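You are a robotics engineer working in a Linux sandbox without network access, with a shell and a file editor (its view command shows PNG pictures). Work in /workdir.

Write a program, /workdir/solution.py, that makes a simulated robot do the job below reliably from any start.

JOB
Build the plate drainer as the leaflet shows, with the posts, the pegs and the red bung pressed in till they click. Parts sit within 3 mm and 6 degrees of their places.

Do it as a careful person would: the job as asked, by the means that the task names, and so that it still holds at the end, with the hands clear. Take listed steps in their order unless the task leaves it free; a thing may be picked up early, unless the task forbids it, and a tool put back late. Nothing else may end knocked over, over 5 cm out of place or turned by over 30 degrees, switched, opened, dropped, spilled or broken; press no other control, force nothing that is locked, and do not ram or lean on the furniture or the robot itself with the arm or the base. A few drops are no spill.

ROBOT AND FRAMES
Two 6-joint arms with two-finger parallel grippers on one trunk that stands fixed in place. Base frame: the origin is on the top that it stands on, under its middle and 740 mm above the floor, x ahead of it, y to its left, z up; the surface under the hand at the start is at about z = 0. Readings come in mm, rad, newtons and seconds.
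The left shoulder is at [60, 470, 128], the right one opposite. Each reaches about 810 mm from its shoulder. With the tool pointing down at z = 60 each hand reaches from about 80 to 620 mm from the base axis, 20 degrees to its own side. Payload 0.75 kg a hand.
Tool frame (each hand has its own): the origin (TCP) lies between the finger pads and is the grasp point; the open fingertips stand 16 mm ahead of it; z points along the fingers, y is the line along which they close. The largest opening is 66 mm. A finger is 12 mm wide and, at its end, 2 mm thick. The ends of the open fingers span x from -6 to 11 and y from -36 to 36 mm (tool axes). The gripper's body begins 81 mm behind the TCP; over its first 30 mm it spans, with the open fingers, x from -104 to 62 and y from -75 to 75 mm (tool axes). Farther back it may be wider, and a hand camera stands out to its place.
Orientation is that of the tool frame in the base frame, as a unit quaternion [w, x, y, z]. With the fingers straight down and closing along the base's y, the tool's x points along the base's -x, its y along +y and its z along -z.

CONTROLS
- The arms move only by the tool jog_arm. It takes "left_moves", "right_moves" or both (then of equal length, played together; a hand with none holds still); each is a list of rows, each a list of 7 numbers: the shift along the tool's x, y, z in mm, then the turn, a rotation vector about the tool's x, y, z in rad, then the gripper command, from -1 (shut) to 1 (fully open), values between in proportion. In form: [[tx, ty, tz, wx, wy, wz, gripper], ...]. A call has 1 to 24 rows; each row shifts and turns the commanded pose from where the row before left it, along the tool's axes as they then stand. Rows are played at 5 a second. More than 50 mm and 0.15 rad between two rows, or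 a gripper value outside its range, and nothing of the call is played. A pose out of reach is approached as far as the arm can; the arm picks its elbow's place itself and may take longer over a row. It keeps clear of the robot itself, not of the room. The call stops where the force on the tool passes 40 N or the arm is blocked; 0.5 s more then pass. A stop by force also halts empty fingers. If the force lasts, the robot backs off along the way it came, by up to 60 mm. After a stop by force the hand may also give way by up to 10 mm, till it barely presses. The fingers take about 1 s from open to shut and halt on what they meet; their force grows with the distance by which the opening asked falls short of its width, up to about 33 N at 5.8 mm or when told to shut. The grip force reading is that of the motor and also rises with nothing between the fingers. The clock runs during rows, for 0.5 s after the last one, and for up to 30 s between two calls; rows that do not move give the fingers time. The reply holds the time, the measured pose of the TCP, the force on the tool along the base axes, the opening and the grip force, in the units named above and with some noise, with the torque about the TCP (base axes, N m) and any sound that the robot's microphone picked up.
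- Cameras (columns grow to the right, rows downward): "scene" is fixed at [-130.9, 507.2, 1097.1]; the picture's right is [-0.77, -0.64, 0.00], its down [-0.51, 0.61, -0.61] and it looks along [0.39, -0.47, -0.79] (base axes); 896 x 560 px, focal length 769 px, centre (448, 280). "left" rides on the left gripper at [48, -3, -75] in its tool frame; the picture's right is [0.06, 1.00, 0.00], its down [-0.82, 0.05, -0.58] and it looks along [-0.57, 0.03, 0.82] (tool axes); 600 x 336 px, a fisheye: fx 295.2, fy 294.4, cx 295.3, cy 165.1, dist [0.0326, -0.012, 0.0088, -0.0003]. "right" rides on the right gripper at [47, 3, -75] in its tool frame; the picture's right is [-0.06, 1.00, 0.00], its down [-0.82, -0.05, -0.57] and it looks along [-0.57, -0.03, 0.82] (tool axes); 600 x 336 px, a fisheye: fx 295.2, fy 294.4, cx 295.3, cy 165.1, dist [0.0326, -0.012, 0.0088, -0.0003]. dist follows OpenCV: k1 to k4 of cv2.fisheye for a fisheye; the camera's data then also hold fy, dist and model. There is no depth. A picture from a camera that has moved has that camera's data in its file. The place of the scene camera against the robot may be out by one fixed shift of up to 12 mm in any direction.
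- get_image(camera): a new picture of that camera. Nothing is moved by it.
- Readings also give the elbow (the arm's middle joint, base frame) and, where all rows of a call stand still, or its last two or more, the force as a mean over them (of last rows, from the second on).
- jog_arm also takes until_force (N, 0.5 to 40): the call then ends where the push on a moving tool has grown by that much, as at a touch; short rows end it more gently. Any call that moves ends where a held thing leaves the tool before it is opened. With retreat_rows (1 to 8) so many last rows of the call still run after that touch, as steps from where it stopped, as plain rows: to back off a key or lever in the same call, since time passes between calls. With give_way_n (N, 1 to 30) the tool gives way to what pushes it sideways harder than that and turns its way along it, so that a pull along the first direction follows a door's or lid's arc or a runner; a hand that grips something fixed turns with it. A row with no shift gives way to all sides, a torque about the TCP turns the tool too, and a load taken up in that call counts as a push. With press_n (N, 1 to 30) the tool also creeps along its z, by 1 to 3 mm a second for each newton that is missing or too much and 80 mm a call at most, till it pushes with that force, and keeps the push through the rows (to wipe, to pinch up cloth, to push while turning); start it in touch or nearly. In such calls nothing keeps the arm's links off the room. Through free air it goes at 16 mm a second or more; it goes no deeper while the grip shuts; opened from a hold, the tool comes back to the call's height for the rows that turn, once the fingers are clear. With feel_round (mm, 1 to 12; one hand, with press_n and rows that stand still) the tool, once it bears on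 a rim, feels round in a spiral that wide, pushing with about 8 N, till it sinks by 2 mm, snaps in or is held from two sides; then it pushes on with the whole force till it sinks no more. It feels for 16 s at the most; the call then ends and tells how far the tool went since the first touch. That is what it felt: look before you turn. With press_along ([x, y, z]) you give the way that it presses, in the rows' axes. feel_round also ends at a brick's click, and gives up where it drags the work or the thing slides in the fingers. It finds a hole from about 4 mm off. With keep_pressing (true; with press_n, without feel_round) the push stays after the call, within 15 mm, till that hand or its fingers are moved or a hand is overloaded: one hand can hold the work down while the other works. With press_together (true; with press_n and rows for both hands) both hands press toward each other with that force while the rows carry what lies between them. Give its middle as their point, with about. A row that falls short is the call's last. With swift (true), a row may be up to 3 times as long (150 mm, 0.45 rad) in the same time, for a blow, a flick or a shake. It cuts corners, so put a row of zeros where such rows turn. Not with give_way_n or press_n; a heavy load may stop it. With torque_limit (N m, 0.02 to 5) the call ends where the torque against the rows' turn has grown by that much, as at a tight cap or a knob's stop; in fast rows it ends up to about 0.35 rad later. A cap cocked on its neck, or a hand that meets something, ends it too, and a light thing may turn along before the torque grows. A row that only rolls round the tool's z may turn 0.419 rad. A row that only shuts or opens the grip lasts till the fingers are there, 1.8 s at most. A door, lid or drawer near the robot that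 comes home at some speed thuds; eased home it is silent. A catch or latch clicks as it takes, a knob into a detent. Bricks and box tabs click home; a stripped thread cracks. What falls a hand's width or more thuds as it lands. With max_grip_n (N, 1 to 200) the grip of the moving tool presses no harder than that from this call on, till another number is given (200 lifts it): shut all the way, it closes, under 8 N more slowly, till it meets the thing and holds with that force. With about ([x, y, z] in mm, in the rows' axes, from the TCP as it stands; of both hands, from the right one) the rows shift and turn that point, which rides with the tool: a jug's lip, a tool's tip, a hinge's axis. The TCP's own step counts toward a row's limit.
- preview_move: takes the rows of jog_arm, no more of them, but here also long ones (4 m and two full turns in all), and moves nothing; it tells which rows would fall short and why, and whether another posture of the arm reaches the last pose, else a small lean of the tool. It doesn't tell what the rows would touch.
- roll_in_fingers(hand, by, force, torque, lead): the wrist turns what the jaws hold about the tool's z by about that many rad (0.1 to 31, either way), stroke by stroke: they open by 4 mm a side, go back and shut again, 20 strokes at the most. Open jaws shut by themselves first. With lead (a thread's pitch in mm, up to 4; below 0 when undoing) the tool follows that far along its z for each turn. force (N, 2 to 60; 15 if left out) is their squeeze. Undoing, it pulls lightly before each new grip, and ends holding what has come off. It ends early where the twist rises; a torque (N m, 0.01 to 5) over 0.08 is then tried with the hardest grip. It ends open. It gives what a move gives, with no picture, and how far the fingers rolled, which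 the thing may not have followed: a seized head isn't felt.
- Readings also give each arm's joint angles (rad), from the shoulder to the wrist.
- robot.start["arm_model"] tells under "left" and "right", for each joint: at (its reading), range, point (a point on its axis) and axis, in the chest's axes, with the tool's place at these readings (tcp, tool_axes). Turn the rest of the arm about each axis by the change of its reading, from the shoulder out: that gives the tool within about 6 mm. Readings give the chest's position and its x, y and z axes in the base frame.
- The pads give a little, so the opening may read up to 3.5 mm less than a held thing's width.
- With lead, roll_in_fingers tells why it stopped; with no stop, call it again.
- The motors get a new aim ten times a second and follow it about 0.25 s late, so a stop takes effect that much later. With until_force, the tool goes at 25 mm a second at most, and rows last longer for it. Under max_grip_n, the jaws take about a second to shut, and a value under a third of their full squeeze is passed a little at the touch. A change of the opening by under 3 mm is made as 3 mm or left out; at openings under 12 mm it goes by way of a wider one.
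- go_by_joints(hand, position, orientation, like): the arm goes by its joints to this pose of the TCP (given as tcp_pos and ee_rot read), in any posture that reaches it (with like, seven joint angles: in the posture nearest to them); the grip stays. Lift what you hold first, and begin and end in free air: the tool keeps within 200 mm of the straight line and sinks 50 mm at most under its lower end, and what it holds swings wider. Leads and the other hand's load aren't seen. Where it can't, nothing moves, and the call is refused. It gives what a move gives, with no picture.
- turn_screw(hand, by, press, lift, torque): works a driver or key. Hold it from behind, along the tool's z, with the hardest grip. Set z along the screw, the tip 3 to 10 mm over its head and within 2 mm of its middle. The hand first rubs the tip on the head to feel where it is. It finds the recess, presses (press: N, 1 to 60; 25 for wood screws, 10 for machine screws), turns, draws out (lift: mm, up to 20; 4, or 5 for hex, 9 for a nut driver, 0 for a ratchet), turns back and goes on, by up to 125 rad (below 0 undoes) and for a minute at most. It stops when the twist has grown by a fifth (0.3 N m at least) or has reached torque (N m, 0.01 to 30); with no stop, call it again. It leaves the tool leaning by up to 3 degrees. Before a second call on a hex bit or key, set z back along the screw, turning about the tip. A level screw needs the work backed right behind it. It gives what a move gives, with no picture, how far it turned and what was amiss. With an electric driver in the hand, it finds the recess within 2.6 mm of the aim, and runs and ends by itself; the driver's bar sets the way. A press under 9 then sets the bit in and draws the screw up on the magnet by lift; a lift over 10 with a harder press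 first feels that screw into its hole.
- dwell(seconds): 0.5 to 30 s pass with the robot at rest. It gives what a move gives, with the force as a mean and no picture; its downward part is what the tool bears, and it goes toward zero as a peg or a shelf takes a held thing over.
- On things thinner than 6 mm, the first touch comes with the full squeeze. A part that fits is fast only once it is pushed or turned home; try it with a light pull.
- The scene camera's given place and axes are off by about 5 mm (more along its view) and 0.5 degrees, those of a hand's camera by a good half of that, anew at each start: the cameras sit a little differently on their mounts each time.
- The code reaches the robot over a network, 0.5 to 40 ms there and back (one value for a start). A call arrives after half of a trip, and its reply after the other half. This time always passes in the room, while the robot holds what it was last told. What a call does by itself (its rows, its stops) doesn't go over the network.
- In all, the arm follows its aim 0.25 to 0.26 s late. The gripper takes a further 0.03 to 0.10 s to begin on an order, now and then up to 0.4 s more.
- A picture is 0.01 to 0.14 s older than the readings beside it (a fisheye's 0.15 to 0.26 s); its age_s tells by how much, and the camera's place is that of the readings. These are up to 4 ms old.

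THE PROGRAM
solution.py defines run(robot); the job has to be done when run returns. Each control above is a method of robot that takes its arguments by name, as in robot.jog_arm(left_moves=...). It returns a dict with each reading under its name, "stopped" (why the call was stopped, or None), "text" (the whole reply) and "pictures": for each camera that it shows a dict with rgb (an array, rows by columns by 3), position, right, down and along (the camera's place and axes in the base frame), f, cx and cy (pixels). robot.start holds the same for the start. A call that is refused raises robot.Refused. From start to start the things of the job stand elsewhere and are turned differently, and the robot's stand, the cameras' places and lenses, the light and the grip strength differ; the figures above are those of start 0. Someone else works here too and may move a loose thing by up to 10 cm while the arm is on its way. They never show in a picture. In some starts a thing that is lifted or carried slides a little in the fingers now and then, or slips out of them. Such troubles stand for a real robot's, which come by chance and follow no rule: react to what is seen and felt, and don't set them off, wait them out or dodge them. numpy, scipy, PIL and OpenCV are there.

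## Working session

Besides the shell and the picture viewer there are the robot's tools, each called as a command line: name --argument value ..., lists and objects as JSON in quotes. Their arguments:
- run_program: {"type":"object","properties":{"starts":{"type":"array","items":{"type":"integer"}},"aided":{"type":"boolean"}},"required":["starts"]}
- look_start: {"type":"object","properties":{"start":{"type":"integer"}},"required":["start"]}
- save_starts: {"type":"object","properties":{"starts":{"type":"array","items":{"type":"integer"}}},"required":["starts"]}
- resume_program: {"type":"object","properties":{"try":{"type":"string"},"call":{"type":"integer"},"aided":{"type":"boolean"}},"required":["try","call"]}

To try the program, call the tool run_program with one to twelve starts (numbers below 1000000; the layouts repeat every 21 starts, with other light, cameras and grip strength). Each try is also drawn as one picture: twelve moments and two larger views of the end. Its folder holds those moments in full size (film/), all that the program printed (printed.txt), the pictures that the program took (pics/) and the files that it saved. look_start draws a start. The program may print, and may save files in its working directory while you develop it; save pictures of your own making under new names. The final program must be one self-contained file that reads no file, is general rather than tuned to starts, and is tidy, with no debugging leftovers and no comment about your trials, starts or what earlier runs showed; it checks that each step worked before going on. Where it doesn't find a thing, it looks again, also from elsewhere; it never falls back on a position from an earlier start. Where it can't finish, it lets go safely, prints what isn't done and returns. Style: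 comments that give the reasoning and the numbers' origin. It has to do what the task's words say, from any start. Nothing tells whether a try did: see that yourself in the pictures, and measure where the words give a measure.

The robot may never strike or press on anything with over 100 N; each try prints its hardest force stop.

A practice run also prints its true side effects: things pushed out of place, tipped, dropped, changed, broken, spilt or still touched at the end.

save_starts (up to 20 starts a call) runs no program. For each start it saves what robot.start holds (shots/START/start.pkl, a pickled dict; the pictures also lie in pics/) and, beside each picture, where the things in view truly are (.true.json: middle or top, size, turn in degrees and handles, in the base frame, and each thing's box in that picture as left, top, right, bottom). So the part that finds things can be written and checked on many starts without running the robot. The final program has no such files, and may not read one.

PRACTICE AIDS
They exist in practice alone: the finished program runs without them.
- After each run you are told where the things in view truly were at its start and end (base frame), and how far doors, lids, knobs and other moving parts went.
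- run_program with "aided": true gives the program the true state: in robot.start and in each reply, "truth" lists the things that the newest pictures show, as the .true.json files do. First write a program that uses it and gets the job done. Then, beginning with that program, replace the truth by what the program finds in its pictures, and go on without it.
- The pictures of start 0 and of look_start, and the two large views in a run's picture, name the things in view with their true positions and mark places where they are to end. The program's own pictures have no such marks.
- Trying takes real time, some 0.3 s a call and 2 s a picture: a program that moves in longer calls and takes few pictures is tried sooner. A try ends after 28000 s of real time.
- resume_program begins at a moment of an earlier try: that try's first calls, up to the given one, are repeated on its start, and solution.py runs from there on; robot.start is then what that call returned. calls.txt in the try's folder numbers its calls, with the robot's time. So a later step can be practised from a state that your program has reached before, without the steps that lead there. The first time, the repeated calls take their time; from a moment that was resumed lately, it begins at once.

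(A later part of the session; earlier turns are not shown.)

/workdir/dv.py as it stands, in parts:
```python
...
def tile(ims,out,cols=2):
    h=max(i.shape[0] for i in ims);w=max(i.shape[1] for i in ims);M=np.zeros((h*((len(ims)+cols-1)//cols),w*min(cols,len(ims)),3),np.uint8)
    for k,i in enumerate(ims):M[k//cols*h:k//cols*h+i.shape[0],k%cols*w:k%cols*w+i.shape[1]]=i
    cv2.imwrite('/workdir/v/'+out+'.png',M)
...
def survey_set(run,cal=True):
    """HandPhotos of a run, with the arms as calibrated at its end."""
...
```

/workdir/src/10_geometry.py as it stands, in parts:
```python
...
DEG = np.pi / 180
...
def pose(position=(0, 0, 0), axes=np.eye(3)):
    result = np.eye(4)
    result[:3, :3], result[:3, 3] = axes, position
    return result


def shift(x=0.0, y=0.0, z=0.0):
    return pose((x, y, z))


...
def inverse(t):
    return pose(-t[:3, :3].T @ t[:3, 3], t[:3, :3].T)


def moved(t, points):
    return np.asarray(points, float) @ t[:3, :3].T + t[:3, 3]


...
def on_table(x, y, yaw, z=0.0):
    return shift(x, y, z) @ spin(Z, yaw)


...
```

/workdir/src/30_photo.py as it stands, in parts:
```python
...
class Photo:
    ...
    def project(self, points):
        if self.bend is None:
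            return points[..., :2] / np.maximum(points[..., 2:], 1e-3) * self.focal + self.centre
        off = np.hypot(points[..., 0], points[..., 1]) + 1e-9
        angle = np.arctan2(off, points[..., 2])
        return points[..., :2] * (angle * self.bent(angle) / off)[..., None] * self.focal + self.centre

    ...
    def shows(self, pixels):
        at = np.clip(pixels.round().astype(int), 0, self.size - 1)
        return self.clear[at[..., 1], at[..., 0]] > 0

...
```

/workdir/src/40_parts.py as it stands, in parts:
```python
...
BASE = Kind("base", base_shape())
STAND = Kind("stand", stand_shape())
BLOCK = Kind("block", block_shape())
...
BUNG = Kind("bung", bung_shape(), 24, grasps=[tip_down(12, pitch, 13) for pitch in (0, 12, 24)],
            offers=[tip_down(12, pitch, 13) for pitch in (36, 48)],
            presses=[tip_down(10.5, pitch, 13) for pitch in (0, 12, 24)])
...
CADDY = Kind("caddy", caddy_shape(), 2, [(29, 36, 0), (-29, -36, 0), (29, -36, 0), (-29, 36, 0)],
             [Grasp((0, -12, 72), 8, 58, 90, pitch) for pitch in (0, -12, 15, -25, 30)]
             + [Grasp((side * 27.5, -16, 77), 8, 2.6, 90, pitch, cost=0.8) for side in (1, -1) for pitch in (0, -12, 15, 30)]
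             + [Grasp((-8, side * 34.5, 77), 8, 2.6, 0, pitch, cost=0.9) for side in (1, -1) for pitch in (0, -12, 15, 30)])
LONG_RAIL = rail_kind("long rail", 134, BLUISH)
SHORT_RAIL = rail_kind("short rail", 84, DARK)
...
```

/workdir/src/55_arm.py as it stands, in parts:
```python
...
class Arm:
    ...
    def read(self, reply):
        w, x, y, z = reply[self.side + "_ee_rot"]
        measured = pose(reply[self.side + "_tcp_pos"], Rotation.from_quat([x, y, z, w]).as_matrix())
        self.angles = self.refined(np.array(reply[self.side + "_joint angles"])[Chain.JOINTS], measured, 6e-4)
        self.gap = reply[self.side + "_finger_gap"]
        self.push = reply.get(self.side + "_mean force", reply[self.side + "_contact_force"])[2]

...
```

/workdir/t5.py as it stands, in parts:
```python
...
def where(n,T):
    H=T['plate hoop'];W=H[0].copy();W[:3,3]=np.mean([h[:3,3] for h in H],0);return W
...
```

View /workdir/v/a.png

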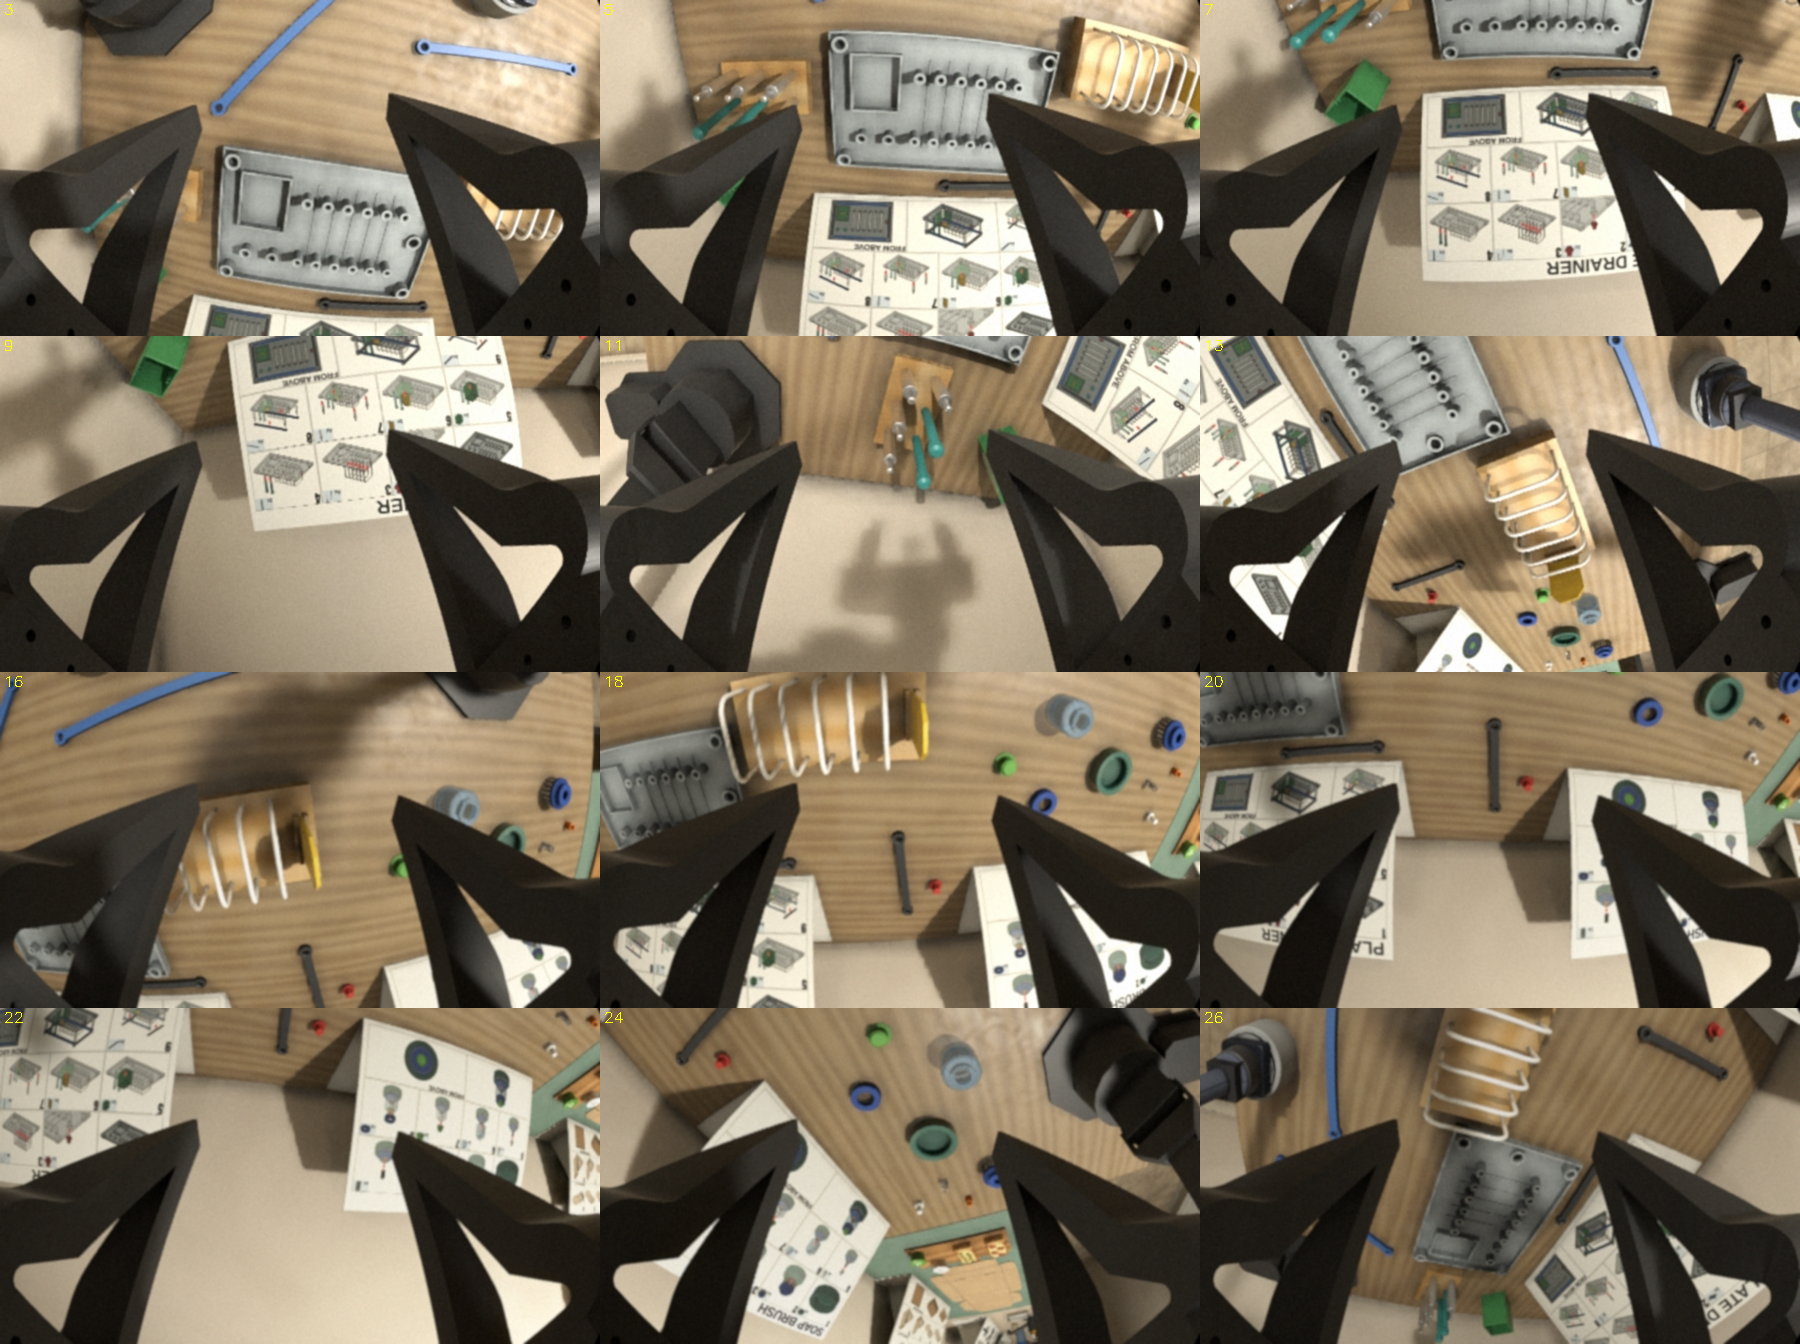

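```bash
cd /workdir && cat >> dv.py <<'E'
def truth(n):
    ns={};exec(open('/workdir/xt.py').read(),ns);T={}
    for name,x,y,yaw in ns['TRUE'][n%21]:T.setdefault(name,[]).append(on_table(x,y,yaw*DEG))
    h=T['plate hoop'];c=np.mean([t[:3,3] for t in h],0)
    return {BASE:T['drainer base'],STAND:[pose(c,h[0][:3,:3])],BLOCK:[T['corner post'][0]@shift(45,20)],CADDY:T['spoon caddy'],BUNG:T['drain bung'],LONG_RAIL:T['long rail'],SHORT_RAIL:T['short rail']}
E
cat > m4.py <<'E'
from dv import *
def chroma(rgb):
    l=np.log(np.maximum(rgb,0)+4);return np.stack([l[...,2]-l[...,0],l[...,1]-(l[...,0]+l[...,2])/2,l[...,1]],-1)
S={}
for run in sorted(glob.glob('runs/012_*')):
    n=int(run.split('start')[1]);rob,A,P=survey_set(run);T=truth(n);P=list(P.values())[:12];W=[]
    for k,p in enumerate(P):
        c=chroma(p.rgb);gx,gy=np.meshgrid(np.arange(100,500,6.),np.arange(-450,450,6.));G=np.c_[gx.ravel(),gy.ravel(),0*gx.ravel()]
        def sample(pts):
            v=moved(inverse(p.cam),pts);px=p.project(v);m=p.shows(px)&(np.linalg.norm(v,axis=1)<560);at=px[m].round().astype(int);return c[at[:,1],at[:,0]]
        s=sample(G)
        if k in(0,6):wood=np.median(s,0)
        if len(s)<200:continue
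        W.append(np.median(s,0)[:2]);w=np.r_[wood[:2],np.median(s[:,2])]
        t=np.linspace(-1,1,15)[:,None]
        for name,pts in dict(wood=G[::40],base=moved(T[BASE][0],t*(120,0,0)+(0,75,6)),long=np.vstack([moved(q,t*(110,0,0)+(0,0,9)) for q in T[LONG_RAIL]]),short=np.vstack([moved(q,t*(60,0,0)+(0,0,9)) for q in T[SHORT_RAIL]]),
            bung=moved(T[BUNG][0],t*(0,0,5)+(0,0,14)),caddy=moved(T[CADDY][0],t*(20,20,25)+(0,0,40)),peg=moved(T[BLOCK][0],t*(0,0,10)+(45,20,116)),div=moved(T[STAND][0],t*(0,10,10)+(-105,0,110)),hoop=moved(T[STAND][0],t*(0,25,0)+(15,0,97))).items():
            s=sample(pts)
            if len(s):S.setdefault(name,[]).append(s-w)
    print(n,np.array(W).T.round(2).tolist()[0])
im=np.full((700,1400,3),255,np.uint8)
for (name,s),col in zip(S.items(),[(60,120,180),(128,128,128),(255,0,0),(0,0,0),(0,160,0),(160,160,0),(0,200,220),(255,0,255),(0,0,255)]):
    s=np.vstack(s);print(name,col,len(s),np.percentile(s,[10,50,90],axis=0).T.round(2).tolist())
    for u,v,w in s:cv2.circle(im,(int(250+u*180),int(350-v*300)),1,col,-1);cv2.circle(im,(int(950+u*180),int(250-w*180)),1,col,-1)
cv2.imwrite('v/a.png',im)
E
python3 m4.py
```

```text
22 [-0.3199999928474426, -0.30000001192092896, -0.05999999865889549, -0.46000000834465027, -0.33000001311302185, -0.4000000059604645, -0.4000000059604645, -0.4000000059604645, -0.3499999940395355, -0.4000000059604645]
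25 [-0.23999999463558197, -0.2800000011920929, 0.029999999329447746, -0.3799999952316284, -0.25, -0.4000000059604645, -0.4099999964237213, -0.3799999952316284, -0.4099999964237213, -0.3499999940395355, -0.4000000059604645]
27 [-0.4099999964237213, -0.38999998569488525, -0.20000000298023224, -0.6200000047683716, -0.46000000834465027, -0.49000000953674316, -0.49000000953674316, -0.47999998927116394, -0.49000000953674316, -0.4300000071525574, -0.47999998927116394]
30 [-0.33000001311302185, -0.38999998569488525, -0.15000000596046448, -0.6000000238418579, -0.5699999928474426, -0.4099999964237213, -0.5799999833106995, -0.5799999833106995, -0.5600000023841858, -0.5, -0.5600000023841858]
31 [-0.27000001072883606, -0.25, -0.20999999344348907, -0.49000000953674316, -0.33000001311302185, -0.47999998927116394, -0.46000000834465027, -0.46000000834465027, -0.4000000059604645, -0.4699999988079071]
32 [-0.1599999964237213, -0.15000000596046448, 0.029999999329447746, -0.38999998569488525, -0.25999999046325684, -0.3700000047683716, -0.36000001430511475, -0.3400000035762787, -0.3700000047683716, -0.28999999165534973, -0.3700000047683716]
35 [-0.3700000047683716, -0.4000000059604645, -0.1599999964237213, -0.5600000023841858, -0.4099999964237213, -0.38999998569488525, -0.4099999964237213, -0.3799999952316284, -0.3400000035762787, -0.3799999952316284]
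36 [-0.3199999928474426, -0.3799999952316284, -0.07000000029802322, -0.49000000953674316, -0.36000001430511475, -0.4699999988079071, -0.47999998927116394, -0.44999998807907104, -0.4099999964237213, -0.4699999988079071]
37 [-0.3400000035762787, -0.3799999952316284, -0.12999999523162842, -0.5400000214576721, -0.4000000059604645, -0.47999998927116394, -0.47999998927116394, -0.4699999988079071, -0.41999998688697815, -0.4699999988079071]
39 [-0.2800000011920929, -0.2800000011920929, -0.03999999910593033, -0.4000000059604645, -0.33000001311302185, -0.47999998927116394, -0.4699999988079071, -0.4699999988079071, -0.4099999964237213, -0.46000000834465027]
wood (60, 120, 180) 8113 [[-0.21, 0.0, 0.36], [-0.02, 0.0, 0.03], [-0.46, 0.0, 0.24]]
base (128, 128, 128) 762 [[0.22, 0.27, 0.41], [-0.03, -0.01, -0.0], [-0.12, 0.14, 0.26]]
long (255, 0, 0) 713 [[0.61, 0.95, 1.2], [-0.08, -0.06, -0.04], [-0.26, -0.09, 0.13]]
short (0, 0, 0) 1312 [[0.19, 0.37, 0.4], [-0.05, -0.04, -0.02], [-0.79, -0.6, -0.48]]
peg (0, 160, 0) 435 [[0.61, 0.76, 0.93], [0.2, 0.32, 0.38], [-0.6, -0.03, 0.34]]
caddy (160, 160, 0) 222 [[0.2, 0.29, 0.42], [0.46, 0.53, 0.7], [-1.17, -0.22, -0.03]]
div (0, 200, 220) 577 [[-1.13, -0.78, -0.55], [0.25, 0.32, 0.4], [-0.4, -0.2, 0.37]]
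hoop (255, 0, 255) 782 [[0.1, 0.31, 0.45], [-0.05, -0.03, 0.0], [0.24, 0.49, 0.71]]
bung (0, 0, 255) 536 [[-1.17, -0.73, -0.54], [-0.52, -0.46, -0.41], [-1.68, -0.87, -0.4]]
```

View /workdir/v/a.png

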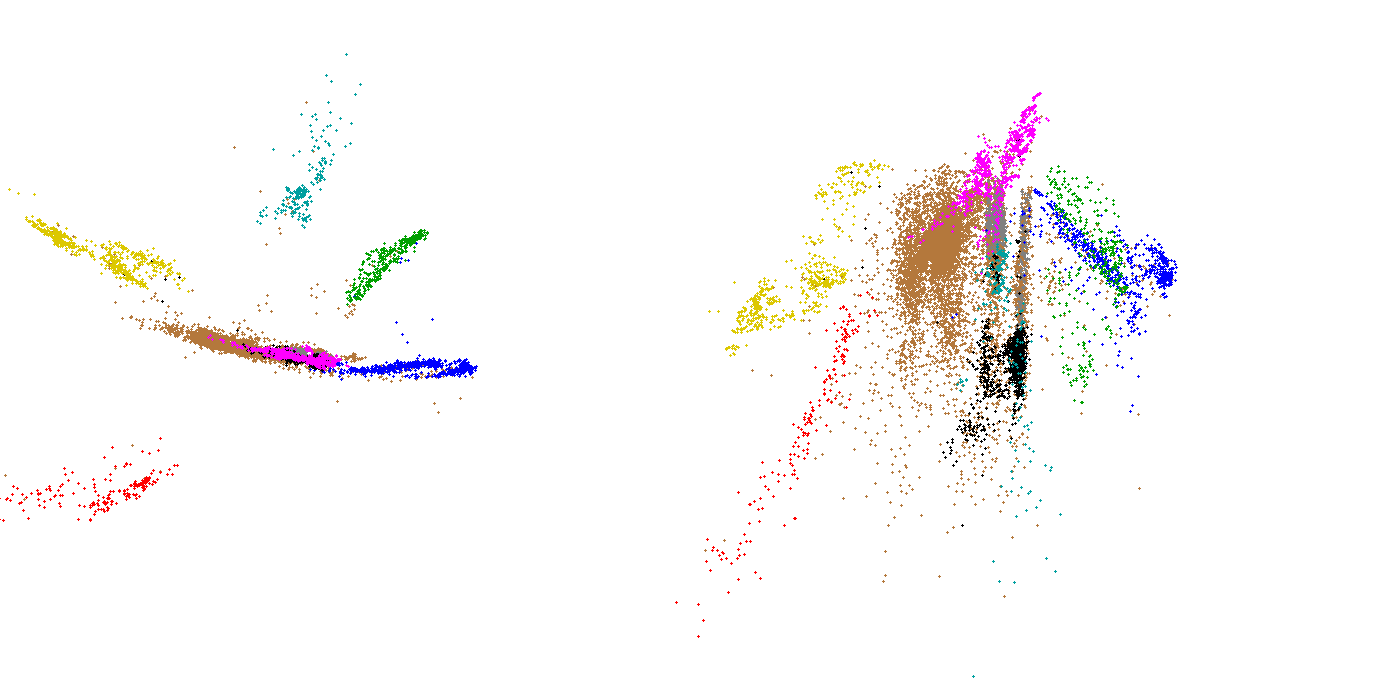

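```bash
cd /workdir && cat > m5.py <<'E'
from dv import *
def chroma(rgb):
    l=np.log(np.maximum(rgb,0)+4);return np.stack([l[...,2]-l[...,0],l[...,1]-(l[...,0]+l[...,2])/2,l[...,1]],-1)
gx,gy=np.meshgrid(np.arange(840,-40,-3.),np.arange(560,-780,-3.),indexing='ij');G=np.dstack([gx,gy,0*gx]);ims=[]
for run in sorted(glob.glob('runs/012_*')):
    n=int(run.split('start')[1]);rob,A,P=survey_set(run);P=list(P.values())[:12];L=[]
    for k,p in enumerate(P):
        c=chroma(p.rgb)[...,0]
        if k in(0,6):wood=np.percentile(c[p.clear>0],25)
        v=moved(inverse(p.cam),G);px=p.project(v);m=p.shows(px)&(v[...,2]>0)&(np.linalg.norm(v,axis=2)<750)
        L.append(np.where(m,cv2.remap(c-wood,px.astype(np.float32),None,1),np.nan))
    M=np.nan_to_num(np.nanmin(L,0),nan=-1);im=cv2.applyColorMap(np.clip((M+.15)*400,0,255).astype(np.uint8),cv2.COLORMAP_VIRIDIS);cv2.putText(im,str(n),(3,16),0,.6,(0,0,255),2);ims.append(im)
tile(ims,'a',4)
E
python3 m5.py 2>&1 | grep -v -i warn
```

```text
  M=np.nan_to_num(np.nanmin(L,0),nan=-1);im=cv2.applyColorMap(np.clip((M+.15)*400,0,255).astype(np.uint8),cv2.COLORMAP_VIRIDIS);cv2.putText(im,str(n),(3,16),0,.6,(0,0,255),2);ims.append(im)
```

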